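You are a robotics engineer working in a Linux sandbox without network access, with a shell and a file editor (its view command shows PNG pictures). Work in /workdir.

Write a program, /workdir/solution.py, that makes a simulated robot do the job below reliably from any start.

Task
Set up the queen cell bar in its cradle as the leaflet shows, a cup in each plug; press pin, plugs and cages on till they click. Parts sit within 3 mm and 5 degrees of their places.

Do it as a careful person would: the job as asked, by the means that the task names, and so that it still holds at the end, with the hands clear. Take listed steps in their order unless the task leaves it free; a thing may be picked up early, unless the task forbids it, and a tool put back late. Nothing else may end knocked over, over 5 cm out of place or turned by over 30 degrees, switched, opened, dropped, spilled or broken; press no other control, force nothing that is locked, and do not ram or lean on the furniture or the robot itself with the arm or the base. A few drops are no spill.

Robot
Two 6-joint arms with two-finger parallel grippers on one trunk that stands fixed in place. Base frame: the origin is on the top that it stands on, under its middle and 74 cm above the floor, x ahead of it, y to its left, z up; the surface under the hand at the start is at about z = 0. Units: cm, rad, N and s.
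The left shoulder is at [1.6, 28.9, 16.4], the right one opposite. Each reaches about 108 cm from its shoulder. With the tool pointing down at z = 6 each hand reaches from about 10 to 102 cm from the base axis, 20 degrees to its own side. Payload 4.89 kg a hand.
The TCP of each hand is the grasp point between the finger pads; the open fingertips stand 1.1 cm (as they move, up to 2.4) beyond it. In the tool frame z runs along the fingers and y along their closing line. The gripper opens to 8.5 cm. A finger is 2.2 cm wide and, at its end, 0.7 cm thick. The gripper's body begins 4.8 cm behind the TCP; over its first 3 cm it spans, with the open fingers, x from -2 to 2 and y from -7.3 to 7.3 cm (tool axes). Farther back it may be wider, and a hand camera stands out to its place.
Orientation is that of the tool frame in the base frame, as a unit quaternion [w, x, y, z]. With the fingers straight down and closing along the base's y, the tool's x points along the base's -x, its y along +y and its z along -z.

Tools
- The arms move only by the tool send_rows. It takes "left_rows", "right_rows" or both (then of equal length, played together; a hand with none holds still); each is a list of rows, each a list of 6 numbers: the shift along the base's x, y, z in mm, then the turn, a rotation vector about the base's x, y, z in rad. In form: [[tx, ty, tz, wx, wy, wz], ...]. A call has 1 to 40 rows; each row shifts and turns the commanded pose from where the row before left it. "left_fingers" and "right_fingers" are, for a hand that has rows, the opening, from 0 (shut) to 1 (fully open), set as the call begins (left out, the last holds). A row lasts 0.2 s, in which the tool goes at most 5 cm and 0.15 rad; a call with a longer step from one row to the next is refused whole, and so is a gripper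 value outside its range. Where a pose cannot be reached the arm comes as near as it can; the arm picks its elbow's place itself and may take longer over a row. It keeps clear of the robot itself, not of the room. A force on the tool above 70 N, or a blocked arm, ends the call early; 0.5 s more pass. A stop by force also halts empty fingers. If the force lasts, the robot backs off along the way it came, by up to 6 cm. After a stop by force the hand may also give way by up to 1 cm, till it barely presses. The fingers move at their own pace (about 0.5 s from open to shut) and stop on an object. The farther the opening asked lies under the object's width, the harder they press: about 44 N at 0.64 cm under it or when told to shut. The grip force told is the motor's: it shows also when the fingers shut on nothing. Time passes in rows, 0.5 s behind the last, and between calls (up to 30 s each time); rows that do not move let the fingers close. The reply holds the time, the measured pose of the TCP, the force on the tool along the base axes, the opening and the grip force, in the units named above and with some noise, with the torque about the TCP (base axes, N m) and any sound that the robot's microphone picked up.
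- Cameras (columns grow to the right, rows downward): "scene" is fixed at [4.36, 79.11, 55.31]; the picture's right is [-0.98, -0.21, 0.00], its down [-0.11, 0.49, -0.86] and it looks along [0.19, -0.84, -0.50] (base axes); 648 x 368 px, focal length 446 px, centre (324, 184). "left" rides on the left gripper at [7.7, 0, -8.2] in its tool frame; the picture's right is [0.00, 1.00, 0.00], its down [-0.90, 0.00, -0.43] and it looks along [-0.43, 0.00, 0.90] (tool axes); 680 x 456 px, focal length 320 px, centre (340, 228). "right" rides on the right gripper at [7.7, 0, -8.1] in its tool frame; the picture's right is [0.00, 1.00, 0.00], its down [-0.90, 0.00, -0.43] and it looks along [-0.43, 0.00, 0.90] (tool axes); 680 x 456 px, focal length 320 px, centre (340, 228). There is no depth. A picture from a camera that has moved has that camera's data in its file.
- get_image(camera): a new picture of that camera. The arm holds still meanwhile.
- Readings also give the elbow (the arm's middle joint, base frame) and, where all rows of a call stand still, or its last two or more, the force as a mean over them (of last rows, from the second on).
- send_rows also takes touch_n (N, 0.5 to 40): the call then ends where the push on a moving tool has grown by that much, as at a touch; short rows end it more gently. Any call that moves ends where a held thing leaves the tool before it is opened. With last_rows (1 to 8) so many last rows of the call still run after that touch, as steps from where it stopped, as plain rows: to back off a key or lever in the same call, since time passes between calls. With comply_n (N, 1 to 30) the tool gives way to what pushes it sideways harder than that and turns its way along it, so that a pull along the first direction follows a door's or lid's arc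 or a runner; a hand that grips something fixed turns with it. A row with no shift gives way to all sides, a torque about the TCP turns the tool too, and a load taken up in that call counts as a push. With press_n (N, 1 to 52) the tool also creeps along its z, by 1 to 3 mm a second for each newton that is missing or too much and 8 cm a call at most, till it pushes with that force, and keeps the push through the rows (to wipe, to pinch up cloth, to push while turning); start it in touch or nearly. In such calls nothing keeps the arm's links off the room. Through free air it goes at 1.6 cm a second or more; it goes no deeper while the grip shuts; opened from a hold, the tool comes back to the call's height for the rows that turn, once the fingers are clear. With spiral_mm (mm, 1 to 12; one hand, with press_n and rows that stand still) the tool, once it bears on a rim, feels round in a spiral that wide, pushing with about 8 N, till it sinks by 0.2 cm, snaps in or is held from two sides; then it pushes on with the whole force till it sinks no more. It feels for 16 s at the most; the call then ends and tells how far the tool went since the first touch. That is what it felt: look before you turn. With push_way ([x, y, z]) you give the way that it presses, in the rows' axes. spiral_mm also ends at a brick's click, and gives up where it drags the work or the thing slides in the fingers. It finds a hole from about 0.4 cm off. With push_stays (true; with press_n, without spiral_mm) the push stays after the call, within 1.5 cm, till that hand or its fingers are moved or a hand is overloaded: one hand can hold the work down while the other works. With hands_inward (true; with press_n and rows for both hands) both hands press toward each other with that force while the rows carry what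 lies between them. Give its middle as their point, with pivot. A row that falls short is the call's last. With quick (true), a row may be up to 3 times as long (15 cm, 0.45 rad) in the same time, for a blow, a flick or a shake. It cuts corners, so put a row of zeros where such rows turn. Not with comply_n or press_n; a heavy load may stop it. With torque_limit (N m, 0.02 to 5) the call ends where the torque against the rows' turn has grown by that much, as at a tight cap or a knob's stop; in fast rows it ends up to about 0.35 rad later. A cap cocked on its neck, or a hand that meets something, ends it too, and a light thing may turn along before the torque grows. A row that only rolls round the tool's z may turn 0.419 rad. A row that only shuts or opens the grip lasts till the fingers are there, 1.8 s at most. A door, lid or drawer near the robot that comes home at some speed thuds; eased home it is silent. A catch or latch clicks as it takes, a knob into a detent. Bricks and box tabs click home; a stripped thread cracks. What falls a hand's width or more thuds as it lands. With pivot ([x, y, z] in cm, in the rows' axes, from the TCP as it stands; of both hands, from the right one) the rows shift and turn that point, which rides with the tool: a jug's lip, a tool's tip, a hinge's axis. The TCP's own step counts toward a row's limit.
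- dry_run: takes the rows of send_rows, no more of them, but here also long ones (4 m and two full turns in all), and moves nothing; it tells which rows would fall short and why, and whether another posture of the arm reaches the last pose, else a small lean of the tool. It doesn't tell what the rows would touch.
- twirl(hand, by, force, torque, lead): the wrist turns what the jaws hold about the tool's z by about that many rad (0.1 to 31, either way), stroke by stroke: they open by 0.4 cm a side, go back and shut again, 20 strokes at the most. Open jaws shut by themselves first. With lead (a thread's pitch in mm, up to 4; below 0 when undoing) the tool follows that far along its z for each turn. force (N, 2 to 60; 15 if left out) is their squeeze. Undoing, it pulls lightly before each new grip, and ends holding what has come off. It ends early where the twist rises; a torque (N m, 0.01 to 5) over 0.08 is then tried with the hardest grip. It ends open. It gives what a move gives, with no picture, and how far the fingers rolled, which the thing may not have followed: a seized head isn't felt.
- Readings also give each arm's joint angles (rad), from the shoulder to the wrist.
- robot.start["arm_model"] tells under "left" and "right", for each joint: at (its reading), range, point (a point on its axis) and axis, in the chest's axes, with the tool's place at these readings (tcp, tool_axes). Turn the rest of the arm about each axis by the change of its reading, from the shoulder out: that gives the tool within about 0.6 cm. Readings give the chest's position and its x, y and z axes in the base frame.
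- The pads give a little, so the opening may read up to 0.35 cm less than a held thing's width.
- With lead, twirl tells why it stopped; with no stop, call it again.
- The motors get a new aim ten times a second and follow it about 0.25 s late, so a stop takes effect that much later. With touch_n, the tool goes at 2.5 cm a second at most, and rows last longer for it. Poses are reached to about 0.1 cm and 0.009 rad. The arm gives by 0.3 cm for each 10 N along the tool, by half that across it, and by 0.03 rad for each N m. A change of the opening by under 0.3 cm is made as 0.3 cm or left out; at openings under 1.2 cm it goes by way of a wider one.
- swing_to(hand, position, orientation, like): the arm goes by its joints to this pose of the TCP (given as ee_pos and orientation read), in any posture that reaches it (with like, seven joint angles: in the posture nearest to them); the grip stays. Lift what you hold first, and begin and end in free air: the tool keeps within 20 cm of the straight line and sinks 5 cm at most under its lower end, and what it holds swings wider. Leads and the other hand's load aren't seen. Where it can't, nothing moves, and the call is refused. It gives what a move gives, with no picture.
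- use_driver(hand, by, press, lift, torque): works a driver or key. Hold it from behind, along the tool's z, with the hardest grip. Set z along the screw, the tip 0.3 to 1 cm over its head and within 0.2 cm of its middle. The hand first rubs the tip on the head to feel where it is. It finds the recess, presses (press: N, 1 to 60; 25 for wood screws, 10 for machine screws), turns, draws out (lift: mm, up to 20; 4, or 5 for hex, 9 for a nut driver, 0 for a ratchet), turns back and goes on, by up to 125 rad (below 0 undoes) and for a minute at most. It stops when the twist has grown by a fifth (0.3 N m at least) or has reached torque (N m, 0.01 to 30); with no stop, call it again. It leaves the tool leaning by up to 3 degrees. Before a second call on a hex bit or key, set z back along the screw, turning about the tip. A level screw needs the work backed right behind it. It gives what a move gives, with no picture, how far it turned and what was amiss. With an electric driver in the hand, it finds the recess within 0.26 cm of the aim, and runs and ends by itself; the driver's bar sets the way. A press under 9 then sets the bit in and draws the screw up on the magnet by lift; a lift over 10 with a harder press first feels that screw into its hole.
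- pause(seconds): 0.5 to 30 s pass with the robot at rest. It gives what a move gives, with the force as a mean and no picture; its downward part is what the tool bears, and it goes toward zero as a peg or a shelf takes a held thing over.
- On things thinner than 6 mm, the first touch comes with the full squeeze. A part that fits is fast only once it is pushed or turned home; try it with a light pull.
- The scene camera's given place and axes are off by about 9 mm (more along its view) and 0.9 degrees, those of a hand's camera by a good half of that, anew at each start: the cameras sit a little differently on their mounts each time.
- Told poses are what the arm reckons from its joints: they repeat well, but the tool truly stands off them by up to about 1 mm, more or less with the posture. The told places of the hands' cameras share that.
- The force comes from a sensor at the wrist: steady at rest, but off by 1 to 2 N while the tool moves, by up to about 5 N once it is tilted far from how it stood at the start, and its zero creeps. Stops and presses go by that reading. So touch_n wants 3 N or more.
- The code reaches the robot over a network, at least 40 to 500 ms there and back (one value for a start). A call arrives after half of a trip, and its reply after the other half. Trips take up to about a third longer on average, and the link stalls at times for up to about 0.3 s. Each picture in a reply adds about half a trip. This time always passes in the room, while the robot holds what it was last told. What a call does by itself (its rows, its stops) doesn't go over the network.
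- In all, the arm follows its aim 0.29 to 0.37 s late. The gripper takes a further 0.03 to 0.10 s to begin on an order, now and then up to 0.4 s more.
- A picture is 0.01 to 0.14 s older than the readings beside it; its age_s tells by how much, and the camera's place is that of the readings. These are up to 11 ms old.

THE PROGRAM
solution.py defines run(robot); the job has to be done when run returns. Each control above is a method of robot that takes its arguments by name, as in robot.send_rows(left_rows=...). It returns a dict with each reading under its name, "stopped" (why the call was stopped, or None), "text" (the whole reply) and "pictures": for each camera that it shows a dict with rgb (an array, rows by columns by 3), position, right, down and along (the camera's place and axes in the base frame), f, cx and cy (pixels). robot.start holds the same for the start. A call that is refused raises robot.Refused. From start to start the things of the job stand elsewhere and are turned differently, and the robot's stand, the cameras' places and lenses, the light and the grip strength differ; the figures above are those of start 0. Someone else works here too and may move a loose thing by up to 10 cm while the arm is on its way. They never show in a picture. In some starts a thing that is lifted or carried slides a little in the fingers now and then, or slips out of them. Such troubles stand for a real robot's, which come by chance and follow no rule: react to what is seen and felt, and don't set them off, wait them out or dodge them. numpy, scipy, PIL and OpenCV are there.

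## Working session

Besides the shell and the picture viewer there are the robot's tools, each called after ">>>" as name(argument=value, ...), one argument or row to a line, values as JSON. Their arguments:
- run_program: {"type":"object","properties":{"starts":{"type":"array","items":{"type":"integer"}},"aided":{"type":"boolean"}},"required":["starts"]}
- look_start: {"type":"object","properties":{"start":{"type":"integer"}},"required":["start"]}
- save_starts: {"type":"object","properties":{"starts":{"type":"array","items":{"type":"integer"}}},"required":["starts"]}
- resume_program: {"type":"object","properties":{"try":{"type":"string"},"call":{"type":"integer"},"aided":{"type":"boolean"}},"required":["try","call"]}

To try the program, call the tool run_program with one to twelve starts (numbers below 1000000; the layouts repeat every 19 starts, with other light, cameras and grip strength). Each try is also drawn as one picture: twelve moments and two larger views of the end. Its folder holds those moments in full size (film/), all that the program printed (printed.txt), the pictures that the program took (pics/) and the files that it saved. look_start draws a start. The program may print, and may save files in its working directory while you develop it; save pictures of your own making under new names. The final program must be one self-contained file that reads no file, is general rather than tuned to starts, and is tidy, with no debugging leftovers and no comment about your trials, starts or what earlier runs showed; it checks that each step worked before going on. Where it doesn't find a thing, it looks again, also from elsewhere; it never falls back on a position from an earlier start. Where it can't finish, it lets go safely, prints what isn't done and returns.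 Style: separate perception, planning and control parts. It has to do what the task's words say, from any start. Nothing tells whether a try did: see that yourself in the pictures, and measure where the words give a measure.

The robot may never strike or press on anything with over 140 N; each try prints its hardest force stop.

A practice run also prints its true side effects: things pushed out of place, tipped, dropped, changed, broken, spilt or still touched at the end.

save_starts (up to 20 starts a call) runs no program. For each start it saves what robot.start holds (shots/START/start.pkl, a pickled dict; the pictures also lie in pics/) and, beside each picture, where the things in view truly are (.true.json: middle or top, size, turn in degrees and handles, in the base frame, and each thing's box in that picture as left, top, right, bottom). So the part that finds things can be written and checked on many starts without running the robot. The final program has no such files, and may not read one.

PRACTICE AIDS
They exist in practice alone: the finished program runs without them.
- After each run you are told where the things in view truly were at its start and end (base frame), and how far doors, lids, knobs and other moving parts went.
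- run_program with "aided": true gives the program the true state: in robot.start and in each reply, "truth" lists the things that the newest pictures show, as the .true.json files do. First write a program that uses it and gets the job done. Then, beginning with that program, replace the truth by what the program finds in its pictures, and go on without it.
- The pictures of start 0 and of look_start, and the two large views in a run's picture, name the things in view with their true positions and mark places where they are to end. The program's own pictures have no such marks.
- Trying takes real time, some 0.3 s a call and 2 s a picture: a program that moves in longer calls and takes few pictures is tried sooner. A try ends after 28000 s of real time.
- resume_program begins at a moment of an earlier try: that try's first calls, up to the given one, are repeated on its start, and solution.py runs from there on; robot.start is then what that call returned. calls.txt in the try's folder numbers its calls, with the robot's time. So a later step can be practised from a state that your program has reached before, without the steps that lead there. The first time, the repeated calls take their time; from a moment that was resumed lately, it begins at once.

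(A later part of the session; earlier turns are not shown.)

```bash
cd /workdir && cat src/c_locate.py src/c_stray.py src/c_world.py
```

```text
@dataclass(eq=False)
class Sighting:
    """A thing fitted to pictures, with how far it moved from the guess and the matches of its edges."""

    thing: Thing
    offset: np.ndarray
    matches: list

    @property
    def support(self):
        """From 0 to 1, how well its edges agree with the pictures."""
        support = np.concatenate([match.support for match in self.matches])
        return support.sum() / (len(support) + 0.05 * self.matches[0].expected)

    @property
    def evidence(self):
        """Like the support, but growing with the edges explained, so that it tells a round part's ends apart."""
        shape = self.thing.shape
        gains = [(match.support - 0.45).sum() / len(shape.rims[0][0])
                 + (lattice_contrast(match.view, self.thing) if shape is CAGE else 0) for match in self.matches]
        return np.mean(gains)

    @property
    def is_telling(self):
        """Any strip of wood may pass for the bar unless its rings are in sight."""
        return self.thing.shape is not BAR or sum((match.points[:, 2] > 1.5).sum() for match in self.matches) > 35

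    def outdoes(self, other):
        return self.evidence > other.evidence + 0.12 and self.support > other.support - 0.03

    def is_in(self, seat):
        """Whether no part of it stands clearly higher than it does in its seat."""
        rise = self.thing.cloud[:, 2].max() - Thing(self.thing.shape, seat).cloud[:, 2].max()
        return rise < 0.35 and np.linalg.norm(self.thing.pose.p - seat.p) < 0.6


def locate(view, thing, frame, spread, starts, blocked, others=(), doubt=0.0):
    """Fits a thing that may have shifted along, and turned about, the axes of a frame.

    spread tells how freely it moves in each of the six ways; the search begins at the best of the starts.
    """
    local = frame.inverse() @ thing.pose

    def pose_of(x):
        return frame @ Pose(x[:3], turn(x[3:])) @ local

    def promise(x):
        match = EdgeMatch(view, Thing(thing.shape, pose_of(x)), 4, blocked)
        return (match.weights * np.exp(-(match.offsets / 3) ** 2)).sum() / (len(match.points) + 10)

    def merit(sighting):
        moved = np.linalg.norm(sighting.offset * (1, 1, 1, 2, 2, 2))
        return sighting.support - 0.04 * moved - doubt * min(1.0, moved / 0.5)

    sightings = []
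    for start in [np.zeros(6)] + sorted(np.array(starts, float), key=promise)[-5:]:
        x, matches = refine([view], thing.shape, pose_of, start, spread, (4, 3, 2, 2), [blocked], others)
        sightings.append(Sighting(Thing(thing.shape, pose_of(x), view.detail_at(thing.middle)), x, matches))
    return max(sightings, key=merit)


def offsets(x=(0,), y=(0,), z=(0,), roll=(0,), pitch=(0,), yaw=(0,)):
    return list(itertools.product(x, y, z, roll, pitch, yaw))


def locate_resting(view, thing, blocked, others=()):
    """A thing that rests at about its known place."""
    steps = (-0.5, -0.25, 0, 0.25, 0.5)
    turns = LOCKED if thing.shape is not BAR and thing.stance != LYING else 0.2
    return locate(view, thing, level_pose(*thing.middle), [0.5, 0.5, LOCKED, LOCKED, LOCKED, turns],
                  offsets(x=steps, y=steps), blocked, others)


def locate_closely(view, thing, others):
    """Like locate_resting, but mindful of poses that look much alike.

    A round part may be the other way round.  The bar may be one ring further along; then None is returned.
    """
    sighting = locate_resting(view, thing, view.blocked, others)
    if thing.shape is not BAR:
        flipped = locate_resting(view, thing.flipped, view.blocked, others)
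        return flipped if flipped.outdoes(sighting) else sighting
    shifted = [Thing(BAR, thing.pose @ level_pose(x, 0, 0)) for x in (6, -6, 7, -7) if thing.pose.axis[2] > 0.999]
    is_sure = all(locate_resting(view, other, view.blocked, others).support < sighting.support - 0.05 for other in shifted)
    return sighting if is_sure else None


def locate_held(view, thing):
    """A thing between the pads: it can only have slid along them or turned about their closing line.

    One picture shows a slide in one direction only.  It is taken to be downward, unless that is along the line of sight.
    """
    centre, closing = view.tool.apply(UP * (fingertip(view.opening) - 0.6)), view.tool.R[:, 1]
    across, down = unit(np.cross(closing, centre - view.pose.p)), unit(closing * closing[2] - UP)
    way = down if abs(down @ across) > 0.45 else across
    pads = Pose(centre, np.column_stack([way, closing, np.cross(way, closing)]))
    pitches = (-0.06, 0, 0.06) if thing.shape is BAR else (-0.3, -0.15, 0, 0.15, 0.3)
    return locate(view, thing, pads, [0.1, 0.02, LOCKED, 0.002, 0.05, 0.002],
                  offsets(x=np.linspace(-1.2, 1.2, 17), pitch=pitches), np.zeros(view.size, bool), doubt=0.2)


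def locate_seated(view, thing, blocked):
    """A round part in its seat, or perched on it."""
    return locate(view, thing, thing.pose, [0.015, 0.015, 0.2, 0.01, 0.01, LOCKED], offsets(z=np.arange(0.2, 1.1, 0.2)), blocked)


def locate_freely(views, thing, others):
    """A thing fitted in all six ways to several pictures."""
    shape = thing.shape
    frame = Pose(thing.middle, thing.pose.R)

    def pose_of(x):
        return frame @ Pose(x[:3], turn(x[3:])) @ Pose(-shape.middle, np.eye(3))

    spread = [0.3] * 4 + ([0.04, 0.04] if shape is BAR else [0.3, LOCKED])
    x, matches = refine(views, shape, pose_of, np.zeros(6), spread, (5, 4, 3, 2, 2), None, others)
    return Sighting(Thing(shape, pose_of(x), max(view.detail_at(thing.middle) for view in views)), x, matches)


@functools.lru_cache(16)
def own_colour(view, shape):
    """Pixels that may belong to such a thing."""
    if shape is BAR:
        return view.colours["cream"]
    if shape in (CUP, PLUG):
        return closed(view.colours[shape.colour] | view.colours["dark"], 5)
    mask = opened(closed(view.colours["orange"] if shape is CAGE else view.blueness > 0.18, 5), 5).astype(np.uint8)
    for outline in cv2.findContours(mask, cv2.RETR_EXTERNAL, cv2.CHAIN_APPROX_SIMPLE)[0]:
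        cv2.fillConvexPoly(mask, cv2.convexHull(outline), 1)
    return mask > 0


def colour_misfit(views, thing, others):
    """The share of a thing's visible surface that has a wrong colour, summed over its kinds of surface.

    The space round a pin or cage, and past either end of the bar, counts as one where its colour must not be.
    """
    shape, misses = thing.shape, {}
    for view in views:
        local = shape.cloud[~shape.hides(shape.cloud, thing.pose.inverse().apply(view.pose.p))]
        kinds = [(local, grown(own_colour(view, shape), 3), 20)]
        if shape is BAR:
            wood = view.colours["cream"]
            from_ring = np.hypot(np.abs(local[:, :1] - BAR.RINGS).min(1), local[:, 1])
            past = np.array(offsets((15.3, 15.6), (-0.6, 0, 0.6), (0.5,)))[:, :3]
            kinds = [(local[local[:, 2] < 1.05], grown(wood | view.colours["orange"], 3), 20),
                     (local[(local[:, 2] > 1.05) & (from_ring > 0.85)], grown(~wood & ~view.colours["table"], 3), 60 * len(views)),
                     (local[(local[:, 2] == 0) & (np.abs(from_ring - 1) < 0.2)], ~view.colours["brown"], 20),
                     (past, ~opened(wood, 5), 12 * len(views)), (past * (-1, 1, 1), ~opened(wood, 5), 12 * len(views))]
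        for kind, (points, colour, padding) in enumerate(kinds):
            points = thing.pose.apply(points)
            wrong = ~view.read(colour, view.project(points[view.shows(points, others)]))
            misses.setdefault(kind, [np.zeros(padding)]).append(wrong)
        if shape in (PIN, CAGE):
            alike = [thing, *(other for other in others if other.shape is shape)]
            ring = view.silhouette([thing], 9) & ~view.silhouette(alike, 3) & ~view.blocked
            misses.setdefault("round", [np.zeros(20)]).append(own_colour(view, shape)[ring])
    return sum(np.concatenate(rows).mean() for rows in misses.values())


def likely_centres(views, shape, point, reach, others, supports):
    """Points round a place that have a thing's colour in every picture and lie near a support."""
    pitch = 0.45 * min(shape.radius, 1.1)
    spans = [np.arange(-reach, reach, pitch) + middle for middle in point[:2]]
    points = np.stack(np.meshgrid(*spans, np.arange(0.4, 6 + 6 * (shape is not BAR), pitch)), axis=-1).reshape(-1, 3)
    seen = np.zeros(len(points))
    for view in views:
        margin = 0 if shape is BAR else 0.6 * shape.radius * view.scale_at(point)
        keep = view.read(~grown(~own_colour(view, shape), margin), view.project(points))
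        keep[~keep] = ~view.shows(points[~keep], others)
        points, seen = points[keep], seen[keep] + view.shows(points[keep], others)
    points, rest = points[seen >= 2], 6.0 if shape is BAR else np.hypot(shape.radius, shape.length / 2) + 0.2
    return points[np.minimum(supports.query(points, distance_upper_bound=rest)[0], points[:, 2]) < rest]


def scan(views, shape, centres, turns, others):
    """For each turn and centre, how well the pictures show a thing there; coarse but quick."""
    total, count = np.zeros((len(turns), len(centres))), np.full(len(centres), 0.3)
    tiles = np.unique(centres // 6, axis=0, return_inverse=True)[1].ravel()
    for view in views:
        shown, colour = view.shows(centres, others), own_colour(view, shape)
        count += shown
        for tile in np.unique(tiles[shown]):
            some = shown & (tiles == tile)
            middle = centres[some].mean(0)
            for i, axes in enumerate(turns):
                points, tangents = shape.edges(shape.middle + (view.pose.p - middle) @ axes)
                step = len(points) // 70 + 1
                points, tangents = (points[::step] - shape.middle) @ axes.T, tangents[::step] @ axes.T
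                along = view.project(middle + points + 0.01 * tangents) - view.project(middle + points)
                layers = np.rint(np.arctan2(along[:, 0], -along[:, 1]) * 8 / np.pi).astype(int) % 8
                pixels = view.project(centres[some, None] + points)
                inner, outer = (view.read(colour, view.project(centres[some, None] + size * points[::2])).mean(1)
                                for size in (0.9, 1.3))
                total[i, some] += view.read(view.edge_maps, pixels, layers).mean(1) + inner - (shape in (PIN, CAGE)) * outer
    return total / count


def part_turns(count):
    """Turns that spread a round part's axis evenly, from upright to inverted."""
    rises = np.linspace(1, -1, count)
    return [axis_pose(np.zeros(3), np.sqrt(1 - z * z) * heading(2.4 * i) + z * UP).R for i, z in enumerate(rises)]


def straight_runs(points):
    """Yields the middle and direction of runs among some points that are shaped like the bar, the fullest first."""
    def members(points, middles, ways, width):
        along = ((points - middles) * ways).sum(-1)
        return (np.abs(along) < 15) & (((points - middles) ** 2).sum(-1) - along ** 2 < width ** 2)

    random = np.random.default_rng(0)
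    while len(points) > 60:
        some = points[random.permutation(len(points))[:1500]]
        a, b = some[random.integers(len(some), size=(2, 2000, 1))]
        middles, ways = (a + b) / 2, unit(b - a)
        best = (members(some, middles, ways, 1.1).sum(1) * (np.abs(np.linalg.norm(ways[:, 0, :2], axis=1)) > 0.8)).argmax()
        middle, way = middles[best, 0], ways[best, 0]
        for _ in range(3):
            run = points[members(points, middle, way, 1.5)]
            middle, way = run.mean(0), np.linalg.svd(run - run.mean(0), full_matrices=False)[2][0]
        yield middle, way
        points = points[~members(points, middle, way, 2.0)]


def best_guesses(views, shape, centres, turns, others, count):
    """The poses that a scan favours, no two of them alike."""
    merits = scan(views, shape, centres, turns, others)
    for _ in range(count):
        i, j = np.unravel_index(merits.argmax(), merits.shape)
        yield Thing(shape, Pose(centres[j] - turns[i] @ shape.middle, turns[i]))
        alike = np.array([axes[:, 2] @ turns[i][:, 2] > 0.8 for axes in turns])
        merits[np.ix_(alike, np.linalg.norm(centres - centres[j], axis=1) < shape.radius)] = 0


def bar_guesses(views, middle, way, others):
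    """Poses of a bar that lies along a line, shifted and rolled in any way."""
    across = unit(np.cross(UP, way))
    level = np.column_stack([way, across, np.cross(way, across)])
    line = np.array(offsets(np.arange(-9, 9, 0.3), (-0.3, 0, 0.3), (-0.6, -0.3, 0, 0.3)))[:, :3]
    turns = [level @ turn((roll, 0, 0)) for roll in np.arange(12) * np.pi / 6]
    return best_guesses(views, BAR, middle + line @ level.T, turns, others, 6)


def off_its_support(thing, cradle, supports):
    """How far a thing's pose lies inside the table or the cradle, or else floats clear of all."""
    local = cradle.inverse().apply(thing.cloud)
    lowest = local[:, 2].min()
    depth = max(-lowest, *(np.minimum(local - lo, hi - local).min(1).max() for lo, hi in np.array(CRADLE.boxes)))
    return max(0, depth - 0.12, min(lowest, supports.query(thing.cloud)[0].min()) - 0.35)


def settled(thing):
    """The thing in its exact resting pose if it is all but in one, else as it is."""
    shape, pose = thing.shape, thing.pose
    if shape is not BAR:
        pose = axis_pose(pose.p, pose.axis)
    elif pose.R[2, 1] < 0:
        pose = pose @ level_pose(0, 0, 0, np.pi)
    thing, way = Thing(shape, pose, thing.detail), pose.R[:, 0] if shape is BAR else pose.axis
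    rest = Thing(shape, shape.resting(thing.stance, *thing.middle[:2], np.arctan2(way[1], way[0])), thing.detail)
    is_resting = rest.pose.axis @ pose.axis > 0.992 and np.abs(rest.spheres - thing.spheres).max() < 0.3
    return rest if is_resting else thing


def find_anyhow(views, shape, point, reach, bench):
    """One more thing of a kind near a point, in any pose and on whatever it lies, from several pictures; or None."""
    others = bench.things
    supports = cKDTree(np.vstack([other.cloud for other in others]))

    def fitted(guesses):
        return [locate_freely(views, guess, others) for guess in guesses]

    def merit(sighting):
        thing = sighting.thing
        is_known = any(other.overlaps(thing) for other in others if other.shape is shape)
        is_ruled_out = is_known or bench.is_mirage(thing) or bench.is_over_table(thing.cloud).mean() < 0.8
        return (sighting.support - 0.5 * colour_misfit(views, thing, others) - is_ruled_out
                - off_its_support(thing, bench.cradle, supports) / shape.radius)

    centres = likely_centres(views, shape, point, reach, others, supports)
    centres = centres[bench.is_over_table(centres)]
    sightings = fitted(Thing(shape, seat.shifted(0.2 * UP)) for seat in bench.open_seats(shape))
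    if shape is BAR:
        for middle, way in itertools.islice(straight_runs(centres), 8):
            first = fitted(bar_guesses(views, middle, way, others))
            best = max(first, key=lambda sighting: sighting.support)
            if best.support > 0.3:
                sightings += first + fitted(bar_guesses(views, best.thing.middle, best.thing.pose.R[:, 0], others))
    elif len(centres):
        if len(centres) > 500:
            centres = centres[np.argsort(-scan(views, shape, centres, part_turns(20), others).max(0))[:500]]
        turns = part_turns(int(16 * (shape.length / shape.radius) ** 2))
        sightings += fitted(best_guesses(views, shape, centres, turns, others, 20))
    best = max((sighting for sighting in sightings if sighting.support > 0.45 and sighting.is_telling), key=merit, default=None)
    if not best or merit(best) < 0.44:
        return None
    if shape is not BAR and (flipped := locate_freely(views, best.thing.flipped, others)).outdoes(best):
        best = flipped
    return settled(best.thing)


class Bench:
    """What the pictures have shown of the table and the things on it."""

    LOW_CLUTTER, TALL_CLUTTER = 1.9, 27.0

    def __init__(self, cradle, leaflet):
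        self.cradle = cradle
        self.fixed = [Thing(CRADLE, cradle)] + ([leaflet] if leaflet else [])
        self.loose, self.seated = [], []
        self.mirages = []  # finds that a closer look did not bear out
        self.out_of_bounds = np.zeros((0, 3))  # where a fallen thing may stand, till it is found
        self.bare = np.zeros(TableMap.POINTS.shape[:2], bool)
        self.covered = self.bare.copy()

    @property
    def things(self):
        return self.fixed + self.seated + self.loose

    @staticmethod
    def places(shape):
        return (0,) if shape in (BAR, PIN) else BAR.RINGS

    def is_taken(self, shape, seat):
        return any(thing.shape is shape and np.linalg.norm(thing.pose.p - seat.p) < 2 for thing in self.seated)

    def open_seats(self, shape):
        seats = [self.cradle @ level_pose(x, 0, RAIL_TOP + shape.home) for x in self.places(shape)]
        return [seat for seat in seats if not self.is_taken(shape, seat)]

    def loose_ones(self, shape):
        return [thing for thing in self.loose if thing.shape is shape]

    def uncovered_cups(self):
        return [cup for cup in self.seated if cup.shape is CUP and not self.is_taken(CAGE, cup.pose)]

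    def cradle_places(self):
        return [self.cradle.apply(np.array([x, 0.0, 0.0])) for x in (0, 11, -11)]

    def from_cradle(self, points):
        """How far the nearest of some points lies beside the cradle."""
        return np.linalg.norm((np.abs(self.cradle.inverse().apply(points)[..., :2]) - CRADLE.boxes[0][1][:2]).clip(0), axis=-1).min()

    def strays(self):
        """The loose round parts that lie on the cradle."""
        return [thing for thing in self.loose if thing.shape is not BAR and self.from_cradle(thing.cloud) == 0]

    def seat_under(self, thing):
        """The open seat in which a loose thing stands, or None."""
        return next((seat for seat in self.open_seats(thing.shape) if thing.pose.axis[2] > 0.95
                     and np.linalg.norm((thing.pose.p - seat.p) * (1, 1, 0.3)) < 0.4), None)

    @contextlib.contextmanager
    def fenced_off(self, point, height):
        """Counts the space round a point and over the cradle as taken, up to a height."""
        grid = np.array(offsets(np.arange(-18, 19, 2.0), np.arange(-8, 9, 2.0), np.arange(max(height, 1), 0, -2.5)))[:, :3]
        self.out_of_bounds = np.vstack([self.cradle.apply(grid), point * (1, 1, 0) + grid * (0.55, 1.25, 1)])
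        yield
        self.out_of_bounds = np.zeros((0, 3))

    def take_in(self, view):
        """Brings the loose things and the map of the table up to date with a picture."""
        hidden = view.blocked | view.silhouette(self.fixed + self.seated, 2)
        self.loose = [thing for thing in self.loose if not self.is_gone(view, thing, hidden)]
        for thing in find_parts(view, hidden):
            self.note(self.likeliest(view, thing, hidden))
        pixels = view.project(TableMap.POINTS)
        shown = view.inside(pixels) & ~view.read(hidden, pixels)
        shown &= unit(view.pose.p - TableMap.POINTS)[..., 2] > 0.5
        table = view.read(opened(view.colours["table"], 3), pixels)
        self.bare |= shown & table
        self.covered |= shown & ~table & ~view.read(view.silhouette(self.loose, 3), pixels)

    @staticmethod
    def is_gone(view, thing, hidden):
        if view.detail_at(thing.middle) < 4.5 or view.shows(thing.cloud).mean() < 0.3:
            return False
        outline = view.silhouette([thing])
        place = outline & ~hidden
        return place.sum() > 0.5 * outline.sum() and opened(view.colours["table"], 3)[place].mean() > 0.7

    def likeliest(self, view, thing, hidden):
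        """A new find, unless the pose known from earlier pictures explains this one about as well."""
        known = [locate_resting(view, old, hidden) for old in self.loose_ones(thing.shape)
                 if old.overlaps(thing) and old.detail > 0]
        if known and known[0].support > locate_resting(view, thing, hidden).support - 0.06:
            return known[0].thing
        return thing

    def note(self, thing):
        """Enters a sighting, unless a closer one of the same place stands."""
        rivals = [old for old in self.loose if old.overlaps(thing) and old.shape is not BAR]
        for old in rivals:
            has_moved = old.shape is thing.shape and np.linalg.norm(old.middle - thing.middle) > 0.8
            if old.detail > 1.3 * thing.detail and not has_moved:
                return
        if thing.detail <= 3.5 or self.is_mirage(thing):
            return
        if rivals:
            self.loose = [old for old in self.loose if old not in rivals] + [thing]
        else:
            self.enter(thing)

    def enter(self, thing):
        """Adds a loose thing, which accounts for the table being covered there."""
        self.loose.append(thing)
        for x, y, _, radius in thing.spheres:
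            self.covered &= np.hypot(TableMap.POINTS[..., 0] - x, TableMap.POINTS[..., 1] - y) > radius + 0.8

    def is_mirage(self, thing):
        return any(map(thing.is_like, self.mirages))

    def is_plausible(self, thing):
        """Whether a find is hard to mistake: it rests as such things do, or is the bar, or lies on the cradle."""
        return thing.is_usual or thing.shape is BAR or self.from_cradle(thing.cloud) == 0

    def confirmed(self, view, old):
        """The loose thing at a known place, with its pose from a close picture; None if that does not bear it out."""
        thing = next((thing for thing in self.loose_ones(old.shape) if thing.overlaps(old)), None)
        if not thing:
            return None
        sighting = locate_closely(view, thing, self.fixed[:1] + self.seated)
        if not sighting or sighting.support < (0.4 if self.is_plausible(sighting.thing) else 0.55):
            self.loose.remove(thing)
            self.mirages += [thing] * (thing.shape is not BAR)
            return None
        thing.pose, thing.detail = sighting.thing.pose, sighting.thing.detail
        return thing

    def table_cells(self):
        """The oblong of cells that the table fills."""
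        rows, columns = (np.flatnonzero(self.bare.sum(axis) > 12) for axis in (1, 0))
        return np.s_[rows[0]:rows[-1] + 1, columns[0]:columns[-1] + 1]

    def is_over_table(self, points):
        first, last = TableMap.POINTS[self.table_cells()][(0, -1), (0, -1), :2]
        return ((points[:, :2] > first - 1) & (points[:, :2] < last)).all(1)

    def clutter(self):
        """Points on whatever else stands on the table, and on the wall behind it; wide things count as tall."""
        cells = self.table_cells()
        points = TableMap.POINTS[cells]
        mask = cv2.morphologyEx((self.covered & ~self.bare)[cells].astype(np.uint8), cv2.MORPH_OPEN,
                                np.ones((2, 2), np.uint8), anchor=(0, 0)) > 0
        mask = (self.covered & ~self.bare)[cells] & grown(mask, 3)
        wide = opened(np.pad(mask, 1), 7 / TableMap.PITCH)[1:-1, 1:-1]
        layers = [points[mask] + z * UP for z in np.linspace(0.3, self.LOW_CLUTTER, 4)]
        layers += [points[::3, ::3][wide[::3, ::3]] + z * UP for z in np.linspace(3, self.TALL_CLUTTER, 17)]
        layers += [points[-1, ::3] + z * UP for z in np.arange(0, 70, 1.5)]
        return np.vstack(layers)

    def obstacles(self, without=None):
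        things = [thing for thing in self.things if thing is not without]
        return np.vstack([thing.cloud for thing in things] + [self.clutter(), self.out_of_bounds])
```

```bash
cd /workdir && cat src/d_kin.py src/e_plan.py
```

```text
# =============================================================================
# Planning
# =============================================================================

class Kinematics:
    """Closed-form model of one arm, elbow up.  The left arm mirrors the right one."""

    UPPER, FORE, OFFSET, WRIST, TOOL = 42.5, 39.22, 13.4, 10.0, 24.2

    def __init__(self, model, chest):
        base = np.add(model["point"][0], chest)
        self.base = base
        self.mirror = np.array([1.0, -np.sign(base[1]), 1.0])
        limits = np.delete(np.array(model["range"]), 2, axis=0)
        self.low, self.high = limits[:, 0] + 0.06, limits[:, 1] - 0.06
        self.low[2] = 0.3

    def solve(self, p, R):
        """Joint angles for rows of poses, whether they exist, and the arm's spheres by link."""
        base = self.base * self.mirror
        x, z = R[:, :, 0] * self.mirror, R[:, :, 2] * self.mirror
        centre = p * self.mirror - self.TOOL * z
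        d = centre - base
        radius = np.hypot(d[:, 0], d[:, 1])
        q1 = np.arctan2(d[:, 1], d[:, 0]) - np.arcsin(np.minimum(self.OFFSET / radius, 1))
        out = np.column_stack([np.cos(q1), np.sin(q1), 0 * q1])
        side = np.cross(UP, out)
        link = unit(np.cross(z, side))
        wrist = centre - self.WRIST * link - self.OFFSET * side
        ahead, height = ((wrist - base) * out).sum(1), wrist[:, 2] - base[2]
        bend = (ahead ** 2 + height ** 2 - self.UPPER ** 2 - self.FORE ** 2) / (2 * self.UPPER * self.FORE)
        q3 = np.arccos(np.clip(bend, -1, 1))
        q2 = np.arctan2(ahead, height) - np.arctan2(self.FORE * np.sin(q3), self.UPPER + self.FORE * np.cos(q3))
        q4 = q2 + q3 + np.arctan2(link[:, 2], (link * out).sum(1))
        q5 = np.arccos(np.clip((z * side).sum(1), -1, 1))
        q6 = np.arctan2((np.cross(x, link) * z).sum(1), -(link * x).sum(1))
        q = np.column_stack([q1, q2, q3, q4, q5, q6])
        exists = (radius > self.OFFSET + 2) & (np.abs(bend) < 1) & (np.sin(q5) > 0.25)
        exists &= ((q > self.low) & (q < self.high)).all(1)
        elbow = base + self.UPPER * (np.sin(q2)[:, None] * out + np.cos(q2)[:, None] * UP)
        root = base + 0 * out

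        def capsule(a, b, size, count):
            points = np.linspace(a, b, count, axis=1) * self.mirror
            return np.concatenate([points, np.full(points.shape[:2] + (1,), size)], axis=2)

        links = {
            "column": capsule(root - 14 * UP, root, 7.6, 3),
            "shoulder": capsule(root + 4 * side, root + 15.5 * side, 6.4, 4),
            "upper": capsule(root + 13.8 * side, elbow + 13.8 * side, 5.3, 11),
            "elbow": capsule(elbow + 15.5 * side, elbow + 0.7 * side, 6.4, 4),
            "fore": capsule(elbow + 0.7 * side, wrist + 0.7 * side, 4.6, 12),
            "wrist": np.concatenate([capsule(wrist - side, wrist + 13.4 * side, 4.6, 5),
                                     capsule(centre - 7 * link, centre + link, 4.4, 3),
                                     capsule(centre - 2.5 * z, centre + 8 * z, 4.4, 4)], axis=1),
            "cuff": capsule(wrist + 0.7 * side, wrist + 0.7 * side, 7.2, 1),
        }
        return q, exists, links

    def spheres(self, pose, opening):
        """The whole arm with its hand at one pose."""
        p, R = stacked([pose])
        hand = carried(np.vstack(hand_spheres(opening)), p, R)
        return np.concatenate([*self.solve(p, R)[2].values(), hand], axis=1)[0]

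    def pose_at(self, q1, q2, q3):
        """The tool's pose, pointing down, at these angles of the first three joints."""
        out = heading(q1)
        ahead = self.UPPER * np.sin(q2) + self.FORE * np.sin(q2 + q3) + self.WRIST
        height = self.UPPER * np.cos(q2) + self.FORE * np.cos(q2 + q3) - self.TOOL
        p = self.base + (ahead * out + self.OFFSET * np.cross(UP, out) + height * UP) * self.mirror
        return Pose(p, tool_axes(q1 * self.mirror[1]))


def gap_between(a, b):
    """Least distance, for each pose, between spheres a (poses, n, 4) and b (poses or 1, m, 4)."""
    u, v = a[..., :3], b[..., :3]
    square = (u ** 2).sum(2)[:, :, None] + (v ** 2).sum(2)[:, None] - 2 * u @ v.transpose(0, 2, 1)
    return (np.sqrt(square.clip(0)) - a[:, :, None, 3] - b[:, None, :, 3]).min((1, 2))


def carried(spheres, p, R):
    """Spheres of the tool frame in the base frame, for rows of poses."""
    centres = np.einsum("nij,mj->nmi", R, spheres[:, :3]) + p[:, None]
    return np.concatenate([centres, np.broadcast_to(spheres[:, 3:], centres.shape[:2] + (1,))], axis=2)


def coordinates(pose):
    """A tool pose as x, y, z, yaw, tilt, roll; paths are straight lines in these."""
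    return np.r_[pose.p, tool_angles(pose.R)]


def poses_along(rows):
    return rows[:, :3], Rotation.from_euler("ZYX", rows[:, 3:]).as_matrix() @ TOOL_DOWN


def divided(a, b, shift, angle):
    """Even steps from a to b, both included, none longer than this shift and angle."""
    count = max(np.linalg.norm(b[:3] - a[:3]) / shift, np.linalg.norm(b[3:] - a[3:]) / angle)
    return np.linspace(a, b, int(count) + 2)


class Clearance:
    """Tells how much room one arm has among the obstacles and beside the other arm."""

    MAST = np.array([(-0.15 * z, 0, z, 6.0) for z in range(2, 70, 4)])
    FAR = 1.6

    def __init__(self, arm, other_spheres, obstacles):
        self.arm = arm
        self.others = np.vstack([other_spheres, self.MAST])[None]
        self.tree = cKDTree(obstacles, leafsize=32, balanced_tree=False)

    def from_things(self, spheres, margin, over_table=0.0):
        distance = self.tree.query(spheres[..., :3], distance_upper_bound=spheres[..., 3].max() + margin + self.FAR)[0]
        return (np.minimum(distance, spheres[..., 2] + over_table) - spheres[..., 3]).min(1) - margin

    def measure(self, p, R, opening, load=None, is_aloft=True):
        """For rows of poses: spare room to the things, spare room to the robot, joint angles.

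        A load that is not aloft may touch the things.
        """
        q, exists, links = self.arm.solve(p, R)
        room, body = np.full(len(p), -np.inf), np.full(len(p), -np.inf)
        if not exists.any():
            return room, body, q
        p, R, links = p[exists], R[exists], {name: spheres[exists] for name, spheres in links.items()}

        def joined(*names):
            return np.concatenate([links[name] for name in names], axis=1)

        pads, hand = (carried(spheres, p, R) for spheres in hand_spheres(opening))
        spare = [self.from_things(pads, 0.2, 1.1), self.from_things(hand[:, hand[0, :, 3] < 3], 0.6),
                 self.from_things(hand[:, hand[0, :, 3] >= 3], 0.6),
                 self.from_things(joined("wrist", "fore"), 2.0), self.from_things(links["cuff"], 2.0)]
        spare.append(np.where((pads[..., 2] - pads[..., 3]).min(1) < -0.1, -1.0, self.FAR))
        hand = np.concatenate([hand, pads[:, ::6]], axis=1)
        moving = np.concatenate([hand, joined("wrist", "fore", "elbow", "upper")], axis=1)
        gaps = [gap_between(hand, joined("column", "shoulder", "upper")) - 2.5,
                gap_between(hand, links["fore"]) - 2.0,
                gap_between(links["wrist"], joined("column", "shoulder")) - 3.0,
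                gap_between(moving, self.others) - 2.5]
        if load is not None:
            load = carried(load, p, R)
            spare += [self.from_things(load, 0.0)] if is_aloft else []
            gaps += [gap_between(load, joined("shoulder", "upper", "fore")) - 2.8,
                     gap_between(load, links["column"]) - 1.0, gap_between(load, self.others) - 1.5]
        room[exists], body[exists] = np.min(spare, axis=0).clip(max=self.FAR), np.min(gaps, axis=0)
        return room, body, q

    def along(self, poses, opening, load=None):
        """Least spare room, to the things and to the robot, over some poses."""
        room, body, _ = self.measure(*stacked(poses), opening, load)
        return room.min(), body.min()


class Router:
    """Finds a free way between two tool poses as a list of corners."""

    WANTED_ROOM = 1.2

    def __init__(self, clearance, opening, load=None):
        self.clearance, self.opening, self.load = clearance, opening, load

    def routes(self, start, goal):
        """Yields free routes, the plainest first."""
        room, body, q = self.clearance.measure(*stacked([start, goal]), self.opening, self.load)
        if body[1] < -0.7:
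            return
        a, b = coordinates(start), coordinates(goal)
        sign = self.clearance.arm.mirror[1]
        expected = a[3] + sign * ((q[1, 0] - q[1, 5]) - (q[0, 0] - q[0, 5]))
        b[3] = expected + wrap(b[3] - expected)
        for route in self.candidates(a, b):
            if self.is_free(route, room, min(0.0, body.min() - 0.05)):
                yield route

    def candidates(self, a, b):
        def raised(corner, z, upright=False):
            return np.r_[corner[:2], max(z, corner[2]), corner[3], corner[4:] * (not upright)]

        yield [a, b]
        top = max(a[2], b[2])
        for z in top + np.array([0, 3, 7, 12, 20]):
            yield [a, raised(a, z), raised(b, z), b]
        for z in (max(top, 20), 36):
            yield [a, raised(a, z), raised(a, z, True), raised(b, z, True), raised(b, z), b]
        random = np.random.default_rng(0)
        base = self.clearance.arm.base

        def outward(corner):
            via = corner + np.r_[random.normal(0, 5, 3), random.normal(0, 0.3, 2), 0]
            via[:2] += random.uniform(0, 16) * unit(corner[:2] - base[:2])
            via[2] = np.clip(via[2] + random.uniform(0, 20), 12, 50)
            via[4:] *= random.uniform(0, 1)
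            return via

        for attempt in range(120):
            vias = [outward(a), outward(b)]
            if attempt % 3 == 0:
                vias = [vias[attempt // 3 % 2]]
            elif attempt % 3 == 1:
                vias.insert(1, outward(np.r_[40, base[1] / 2, 20, (a[3:] + b[3:]) / 2]))
            yield [a, raised(a, a[2] + attempt % 2 * 4), *vias, raised(b, b[2] + attempt % 2 * 4), b]

    def is_free(self, route, end_rooms, least_body):
        rows = np.vstack([divided(a, b, 1.5, 0.08) for a, b in zip(route, route[1:])])
        p, R = poses_along(rows)
        q, exists, _ = self.clearance.arm.solve(p, R)
        if not exists[1:].all() or np.abs(np.diff(q, axis=0)).max() > 0.5:
            return False
        steps = np.abs(np.diff(rows, axis=0)) @ [1, 1, 1, 10, 10, 10]
        way = np.r_[0, np.cumsum(steps)]
        wanted = np.minimum(np.minimum(end_rooms[0] + 0.1 * way, end_rooms[1] + 0.1 * (way[-1] - way)) - 0.1,
                            self.WANTED_ROOM)
        for some in (slice(3, None, 6), slice(1, None)):
            room, body, _ = self.clearance.measure(p[some], R[some], self.opening, self.load)
            if (room < wanted[some]).any() or (body < least_body).any():
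                return False
        return True
```

```bash
cd /workdir && cat src/f_grasp.py
```

```text
@dataclass(eq=False)
class Grip:
    """How the hand holds a thing: the tool's pose in the thing's frame."""

    tool: Pose
    width: float
    merit: float = 0.0

    def load(self, shape):
        """The held thing's spheres in the tool frame."""
        return Thing(shape, self.tool.inverse()).spheres


def grip_at(tip, axes, width, merit):
    return Grip(Pose(np.asarray(tip, float) - fingertip(width) * axes[:, 2], axes), width, merit)


def side_grips(part, slant, stances, lowest, shallow, cramped):
    """Grips at a slant from the part's axis: the one whose pads cover most of its band, or if cramped those round it.

    The pads stay over the part's z = lowest, and shallow cm over the table in each of the stances.
    """
    axes = tool_axes(0, slant)
    tips = np.array(offsets(x=np.arange(-1.5, 1.5, 0.03), z=np.arange(-1, part.length + 1, 0.04)))[:, :3]
    pad = tips[:, None] + [x * axes[:, 0] - z * axes[:, 2] for x in (-PAD_HALF_WIDTH, PAD_HALF_WIDTH) for z in (0, 3)]
    over_table = {UPRIGHT: pad[..., 2], INVERTED: part.length - pad[..., 2],
                  LYING: part.radius + (1 if slant >= 0 else -1) * pad[..., 0]}
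    allowed = np.all([over_table[stance].min(1) >= shallow for stance in stances], axis=0) & (pad[..., 2].min(1) >= lowest)
    band = (np.arange(*part.band, 0.05)[:, None] * UP - tips[allowed, None]) @ axes
    depth = np.minimum(PAD_HALF_WIDTH - np.abs(band[..., 0]), np.minimum(-band[..., 2], 3 + band[..., 2]))
    covered = 0.05 * ((depth + 0.1) / 0.4).clip(0, 1).sum(1)
    tips, covered = tips[allowed][covered > 0.3], covered[covered > 0.3]
    if not len(tips):
        return []
    off_middle = np.linalg.norm(tips - 0.8 * axes[:, 2] - max(lowest + 1.4, part.length / 2) * UP, axis=1)
    chosen = [(covered.clip(max=1.8) - 0.02 * off_middle).argmax()]
    if cramped:
        ways = [np.array([np.cos(a), 0, np.sin(a)]) for a in np.arange(8) * np.pi / 4]
        aims = [tips[chosen[0]] + reach * part.length * way for way in ways for reach in (0.25, 0.5)]
        for aim in aims:
            nearest = np.linalg.norm(tips - aim, axis=1).argmin()
            if np.linalg.norm(tips[chosen] - tips[nearest], axis=1).min() > 0.15 * part.length:
                chosen.append(nearest)
    return [grip_at(tips[i], axes, part.width, 0.7 * np.log(min(covered[i], 1.5))) for i in chosen[cramped:]]


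def bar_grips(stance, cramped):
    """Grips across the bar from above.  A bar that is to be tipped over is held near its top only."""
    rings, gaps = [(x, 0.08 * abs(x)) for x in BAR.RINGS], [(x, 0.08 * abs(x)) for x in (0, 6.5, -6.5, 12.3, -12.3)]
    if stance == UPRIGHT:
        heights = [(0.55, rings + gaps), (1.1, rings)] if cramped else [(BAR.floor, rings + gaps[:3])]
        return [grip_at((x, 0, z + PAD_HALF_WIDTH * abs(np.sin(tilt))), tool_axes(0, tilt), BAR.width, -cost - 1.5 * abs(tilt))
                for z, spots in heights for x, cost in spots for tilt in (0, 0.3, -0.3, 0.6, -0.6)]
    width, spots, z = (1.0, gaps, 1.4 + 0.4 * cramped) if stance == LYING else (BAR.width, rings + gaps, 1.33)
    back = BAR.resting(stance, 0, 0).inverse()
    return [Grip(back @ grip_at((x, 0, z), tool_axes(yaw), width, 0).tool, width, -cost)
            for x, cost in spots for yaw in (0, np.pi)]


@functools.cache
def grips_for(shape, stances, to_seat, cramped):
    """The grips in which a thing can be taken from, and set down in, the given stances."""
    if shape is BAR:
        return bar_grips(stances[0], cramped)
    grips = []
    for degrees, shallow in itertools.product([*range(-165, 181, 15), 55, 65, 70], (0.1, 1.15)):
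        leans = [{UPRIGHT: abs(degrees), LYING: abs(90 - abs(degrees)), INVERTED: 180 - abs(degrees)}[stance]
                 for stance in stances + (UPRIGHT,) * to_seat]
        if max(leans) <= 75 and (shallow < 1 or shape is CAGE and LYING in stances):
            for grip in side_grips(shape, np.radians(degrees), stances, shape.floor if to_seat else -np.inf, shallow, cramped):
                grip.merit -= 0.3 * np.sum(np.radians(leans) ** 2) + 0.3 * (degrees < 0) * to_seat + 0.3 * (shallow > 1)
                grips.append(grip)
    if set(stances) == {LYING} and not to_seat:
        shifts = (0.8, -0.8) if cramped else (0,)
        for side, height, shift in itertools.product((1, -1), (0.15, shape.radius - 0.3), shifts):
            axes = np.column_stack([(0, side, 0), (0, 0, side), (1, 0, 0)])
            grips.append(grip_at((shape.radius - height, shift, shape.length / 2), axes, shape.length, -1.0 - height / 3))
    return grips


def stand_off(tool, distance):
    """Back from a grasp, on a line from which the camera sees between the fingers."""
    closing = tool.R[:, 1]
    return tool.shifted(distance * (-tool.axis if tool.R[2, 0] > 0 else unit(UP - closing * closing[2])))


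def viewpoint(point, distance, yaw, tilt):
    """The tool pose at which the camera looks at a point from this distance, clear of the fingers."""
    axes = tool_axes(yaw, tilt)
    return Pose(point - axes @ CAMERA_MOUNT.apply(np.array([0, -2, distance])), axes)


def from_above():
    """Rows of yaw, tilt and cost for viewpoints over a place."""
    return [(yaw, tilt, abs(tilt - 0.445)) for yaw in np.arange(12) * np.pi / 6 for tilt in (0.445, 0.15, 0.75)]


def aslant(bearing):
    """Rows of yaw, tilt and cost for viewpoints from which the camera looks down toward a bearing."""
    return [(bearing + swing + back, tilt, abs(swing) + cost) for swing in (0, 0.3, -0.3)
            for back, tilt, cost in ((0, -0.15, 0.1), (0, 0.05, 0.4), (np.pi, 1.05, 0), (np.pi, 0.9, 0.2))]


@dataclass(eq=False)
class Stop:
    """One end of a transfer: the thing's pose, turned about its own axis as it suits the arm."""

    pose: Pose
    opening: float
    merit: float


@dataclass(eq=False)
class Transfer:
    arm: str
    thing: Thing
    grip: Grip
    pick: Stop
    place: Stop
    to_seat: bool

    @property
    def merit(self):
        return self.grip.merit + self.pick.merit + self.place.merit


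class Planner:
    """Chooses arm and grip so that a thing can be both taken and put where it belongs."""

    STAND_OFF = 6.0
    LIFT = 3.0
    LEAST_ROOM = -0.25
    GOOD_MERIT = 1.0

    def __init__(self, models, resting_spheres, bench):
        self.models, self.resting_spheres, self.bench = models, resting_spheres, bench
        self.shunned = []  # tool poses at which something went wrong

    def clearance(self, arm, without=None, seat=None):
        """Room for one arm while the other rests.  What lies under a seat is left out: the grips keep over it."""
        points = self.bench.obstacles(without)
        if seat is not None:
            under = points[:, 2] < seat.pose.p[2] + seat.shape.short + seat.shape.floor
            points = points[~(under & (np.linalg.norm(points[:, :2] - seat.pose.p[:2], axis=1) < 3))]
        other = next(spheres for name, spheres in self.resting_spheres.items() if name != arm)
        return Clearance(self.models[arm], other, points)

    def clearance_at(self, arm, thing):
        """Room for taking a thing, which may be perched on its seat."""
        return self.clearance(arm, thing, thing if self.bench.seat_under(thing) else None)

    def best_stop(self, clearance, shape, poses, grip):
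        """Of some poses of a thing, the one at which the hand has most room to hold it, come and go; or None."""
        best = None
        for slack, cost in ((1.3, 0.0), (0.6, 0.25)):
            opening = min(grip.width + slack, FULL_OPENING)
            tools = [pose @ grip.tool for pose in poses]
            room, body, q = clearance.measure(*stacked(tools), opening)
            usable = np.flatnonzero((room > self.LEAST_ROOM) & (body > 0))
            if not len(usable):
                continue
            ways = [[stand_off(tools[i], d) for d in (1.5, 3.5, self.STAND_OFF)]
                    + [tools[i].shifted(z * UP) for z in (1.5, self.LIFT)] for i in usable]
            rooms, bodies, _ = clearance.measure(*stacked(sum(ways, [])), opening)
            lifted = clearance.measure(*stacked([way[-1] for way in ways]), opening, grip.load(shape), False)[1]
            room = np.minimum(room[usable], rooms.reshape(len(usable), -1).min(1))
            body = np.min([body[usable], bodies.reshape(len(usable), -1).min(1), lifted], axis=0)
            merit = (room.clip(max=1.0) + 5 * room.clip(max=0.1) + 0.15 * body.clip(max=3) - cost
                     - 0.03 * q[usable, 5] ** 2 - 0.3 * np.cos(q[usable, 4]) ** 2)
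            merit -= [1.5 * sum(tools[i].is_near(pose, 1.5, 0.4) for pose in self.shunned) for i in usable]
            merit[(room < self.LEAST_ROOM) | (body < 0)] = -np.inf
            i = merit.argmax()
            if merit[i] > (best.merit if best else -np.inf):
                best = Stop(poses[usable[i]], opening, merit[i])
            if best and room[i] > 0.7:
                break
        return best

    @staticmethod
    def spun(shape, pose):
        """The poses in which a thing looks as it does in this one."""
        count = 2 if shape is BAR or Thing(shape, pose).stance == LYING else 24
        return [pose @ level_pose(0, 0, 0, 2 * np.pi * i / count) for i in range(count)]

    def transfers(self, thing, targets, to_seat, without=None, cramped=False):
        """All feasible ways to bring a thing to one of the target poses, the best first."""
        shape = thing.shape
        stances = (thing.stance,) if to_seat else (thing.stance, Thing(shape, targets[0]).stance)
        places = [pose.shifted(to_seat * shape.short * UP) for target in targets for pose in self.spun(shape, target)]
        found = []
        for arm in self.models:
            at_pick = self.clearance_at(arm, without or thing)
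            at_place = self.clearance(arm, without or thing, Thing(shape, targets[0]) if to_seat else None)
            for grip in sorted(grips_for(shape, stances, to_seat, cramped), key=lambda grip: -grip.merit):
                if any(other.arm == arm and other.merit > grip.merit + 3.6 for other in found):
                    break
                pick = self.best_stop(at_pick, shape, self.spun(shape, thing.pose), grip)
                place = pick and self.best_stop(at_place, shape, places, grip)
                if place:
                    found.append(Transfer(arm, thing, grip, pick, place, to_seat))
        return sorted(found, key=lambda transfer: -transfer.merit)

    def free_spots(self, shape, stance, without=None):
        """Resting poses in the open, on the near side of the bench, the roomiest first."""
        points = self.bench.obstacles(without)
        tree = cKDTree(np.vstack([points[:, :2], *(model.base[:2] for model in self.models.values())]))
        spots = np.array(offsets(x=np.arange(16, 52, 2.0), y=np.arange(-36, 37, 2.0)))[:, :2]
        yaws = [0.0] if shape is not BAR and stance != LYING else np.arange(8) * np.pi / 4
        outlines = np.array([shape.resting(stance, 0, 0, yaw).apply(shape.spheres[:, :3])[:, :2] for yaw in yaws])
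        room = tree.query(spots[:, None, None] + outlines)[0].min(2)
        merit = room.clip(max=8) - 0.04 * np.abs(spots - (30, 0)).sum(1)[:, None]
        poses = []
        while len(poses) < 3 * len(yaws) and merit.max() > 2:
            i = merit.max(1).argmax()
            poses += [shape.resting(stance, *spots[i], yaw) for yaw, spare in zip(yaws, room[i]) if spare > 3]
            merit[np.linalg.norm(spots - spots[i], axis=1) < 12] = 0
        return poses

    def relocation(self, thing, seat):
        """A move to the open table from where the thing can go to its seat, and the lesser merit of the two moves."""
        shape, options = thing.shape, [(-np.inf, None)]
        for stance in [s for s in shape.stances if s != INVERTED and abs(s - thing.stance) < 2]:
            onward = [(ways[0].merit, pose) for pose in self.free_spots(shape, stance, thing)
                      if (ways := self.transfers(Thing(shape, pose), [seat], True, thing))]
            merits = sorted((merit for merit, _ in onward), reverse=True)
            for cramped, merit in itertools.product((False, True), merits[:1] + merits[::-7][::-1]):
                if max(option[0] for option in options) < min(merit - 0.2, self.GOOD_MERIT if cramped else np.inf):
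                    ways = self.transfers(thing, [pose for other, pose in onward if other >= merit], False, None, cramped)
                    options += [(min(merit, way.merit), way) for way in ways]
        return max(options, key=lambda option: option[0])

    def plain_move(self, thing, targets):
        """The best way to bring a thing to one of some poses on the table, or None."""
        for cramped in (False, True):
            if targets and (ways := self.transfers(thing, targets, False, None, cramped)):
                return ways[0]
        return None

    def putting_aside(self, thing):
        """A move to the open table, in the stance that the thing is in if it can rest so."""
        stances = sorted(thing.shape.stances, key=lambda stance: abs(stance - thing.stance))
        moves = (self.plain_move(thing, self.free_spots(thing.shape, stance, thing)) for stance in stances[:2])
        return next(filter(None, moves), None)

    def clearing(self, thing):
        """A move to the open table that makes room round a hemmed-in thing: of itself, or else of a neighbour."""
        points = self.bench.obstacles(thing)
        if cKDTree(points[:, :2]).query(thing.cloud[:, :2])[0].min() > 4 and 14 < thing.middle[0] < 54:
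            return None
        gaps = {other: gap_between(thing.spheres[None], other.spheres[None])[0] for other in self.bench.loose}
        near = sorted((other for other in gaps if gaps[other] < 5), key=gaps.get)
        return next(filter(None, map(self.putting_aside, near)), None)

    def righting(self, bar):
        """A move that leans an overturned bar so that it falls a quarter turn toward upright."""
        spots = self.free_spots(BAR, UPRIGHT, bar)
        return self.plain_move(bar, [BAR.rolled(BAR.TIPPING[bar.stance], *spot.p[:2], spot.yaw) for spot in spots])

    def next_transfer(self, things, seat, busy_arm):
        """The best move toward filling a seat with one of some things, or None.  The arm that is out is preferred."""
        if things[0].shape is BAR and things[0].stance != UPRIGHT:
            return self.righting(things[0]) or self.clearing(things[0])
        ways = [way for thing in things for way in self.transfers(thing, [seat], True)]
        best = max(ways, key=lambda way: way.merit + 0.3 * (way.arm == busy_arm), default=None)
        if best and best.merit > self.GOOD_MERIT:
            return best
        for thing in things:
            merit, way = self.relocation(thing, seat)
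            if merit > (best.merit + 0.8 if best else -np.inf):
                return way
        return best or next(filter(None, map(self.clearing, things)), None)

    def way_to_table(self, arm, shape, grip):
        """Where a held thing can be set down, or None."""
        clearance = self.clearance(arm)
        for stance in shape.stances:
            poses = [pose for spot in self.free_spots(shape, stance) for pose in self.spun(shape, spot)]
            stop = self.best_stop(clearance, shape, poses, grip) if poses else None
            if stop:
                return stop
        return None

    def pressing_poses(self, thing, seat, busy_arm):
        """Pairs of arm and tool pose at which the shut fingertips lie on a part's top once it is home, the best first."""
        tip = seat.p + (thing.shape.length + fingertip(0)) * UP
        poses = [Pose(tip, tool_axes(yaw)) for yaw in np.arange(12) * np.pi / 6]
        rows = []
        for arm in self.models:
            room, body, q = self.clearance(arm, thing).measure(*stacked(poses), 0.0)
            merit = room.clip(max=1) + 0.1 * body.clip(max=3) - 0.03 * q[:, 5] ** 2 + 0.5 * (arm == busy_arm)
            rows += [(merit[i], arm, poses[i]) for i in np.flatnonzero((room > self.LEAST_ROOM) & (body > 0))]
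        return [row[1:] for row in sorted(rows, key=lambda row: -row[0])[:4]]

    def viewpoints(self, point, distance, angles, opening):
        """Rows of merit, arm and tool pose for looking at a point, given rows of yaw, tilt and cost."""
        poses = [viewpoint(point, distance, yaw, tilt) for yaw, tilt, _ in angles]
        rows = []
        for arm in self.models:
            room, body, q = self.clearance(arm).measure(*stacked(poses), opening)
            merit = 0.4 * room + 0.1 * body.clip(max=3) - 0.03 * q[:, 5] ** 2
            rows += [(merit[i] - angles[i][2], arm, poses[i])
                     for i in np.flatnonzero((room > 1.2) & (body > 0.3))]
        return rows
```

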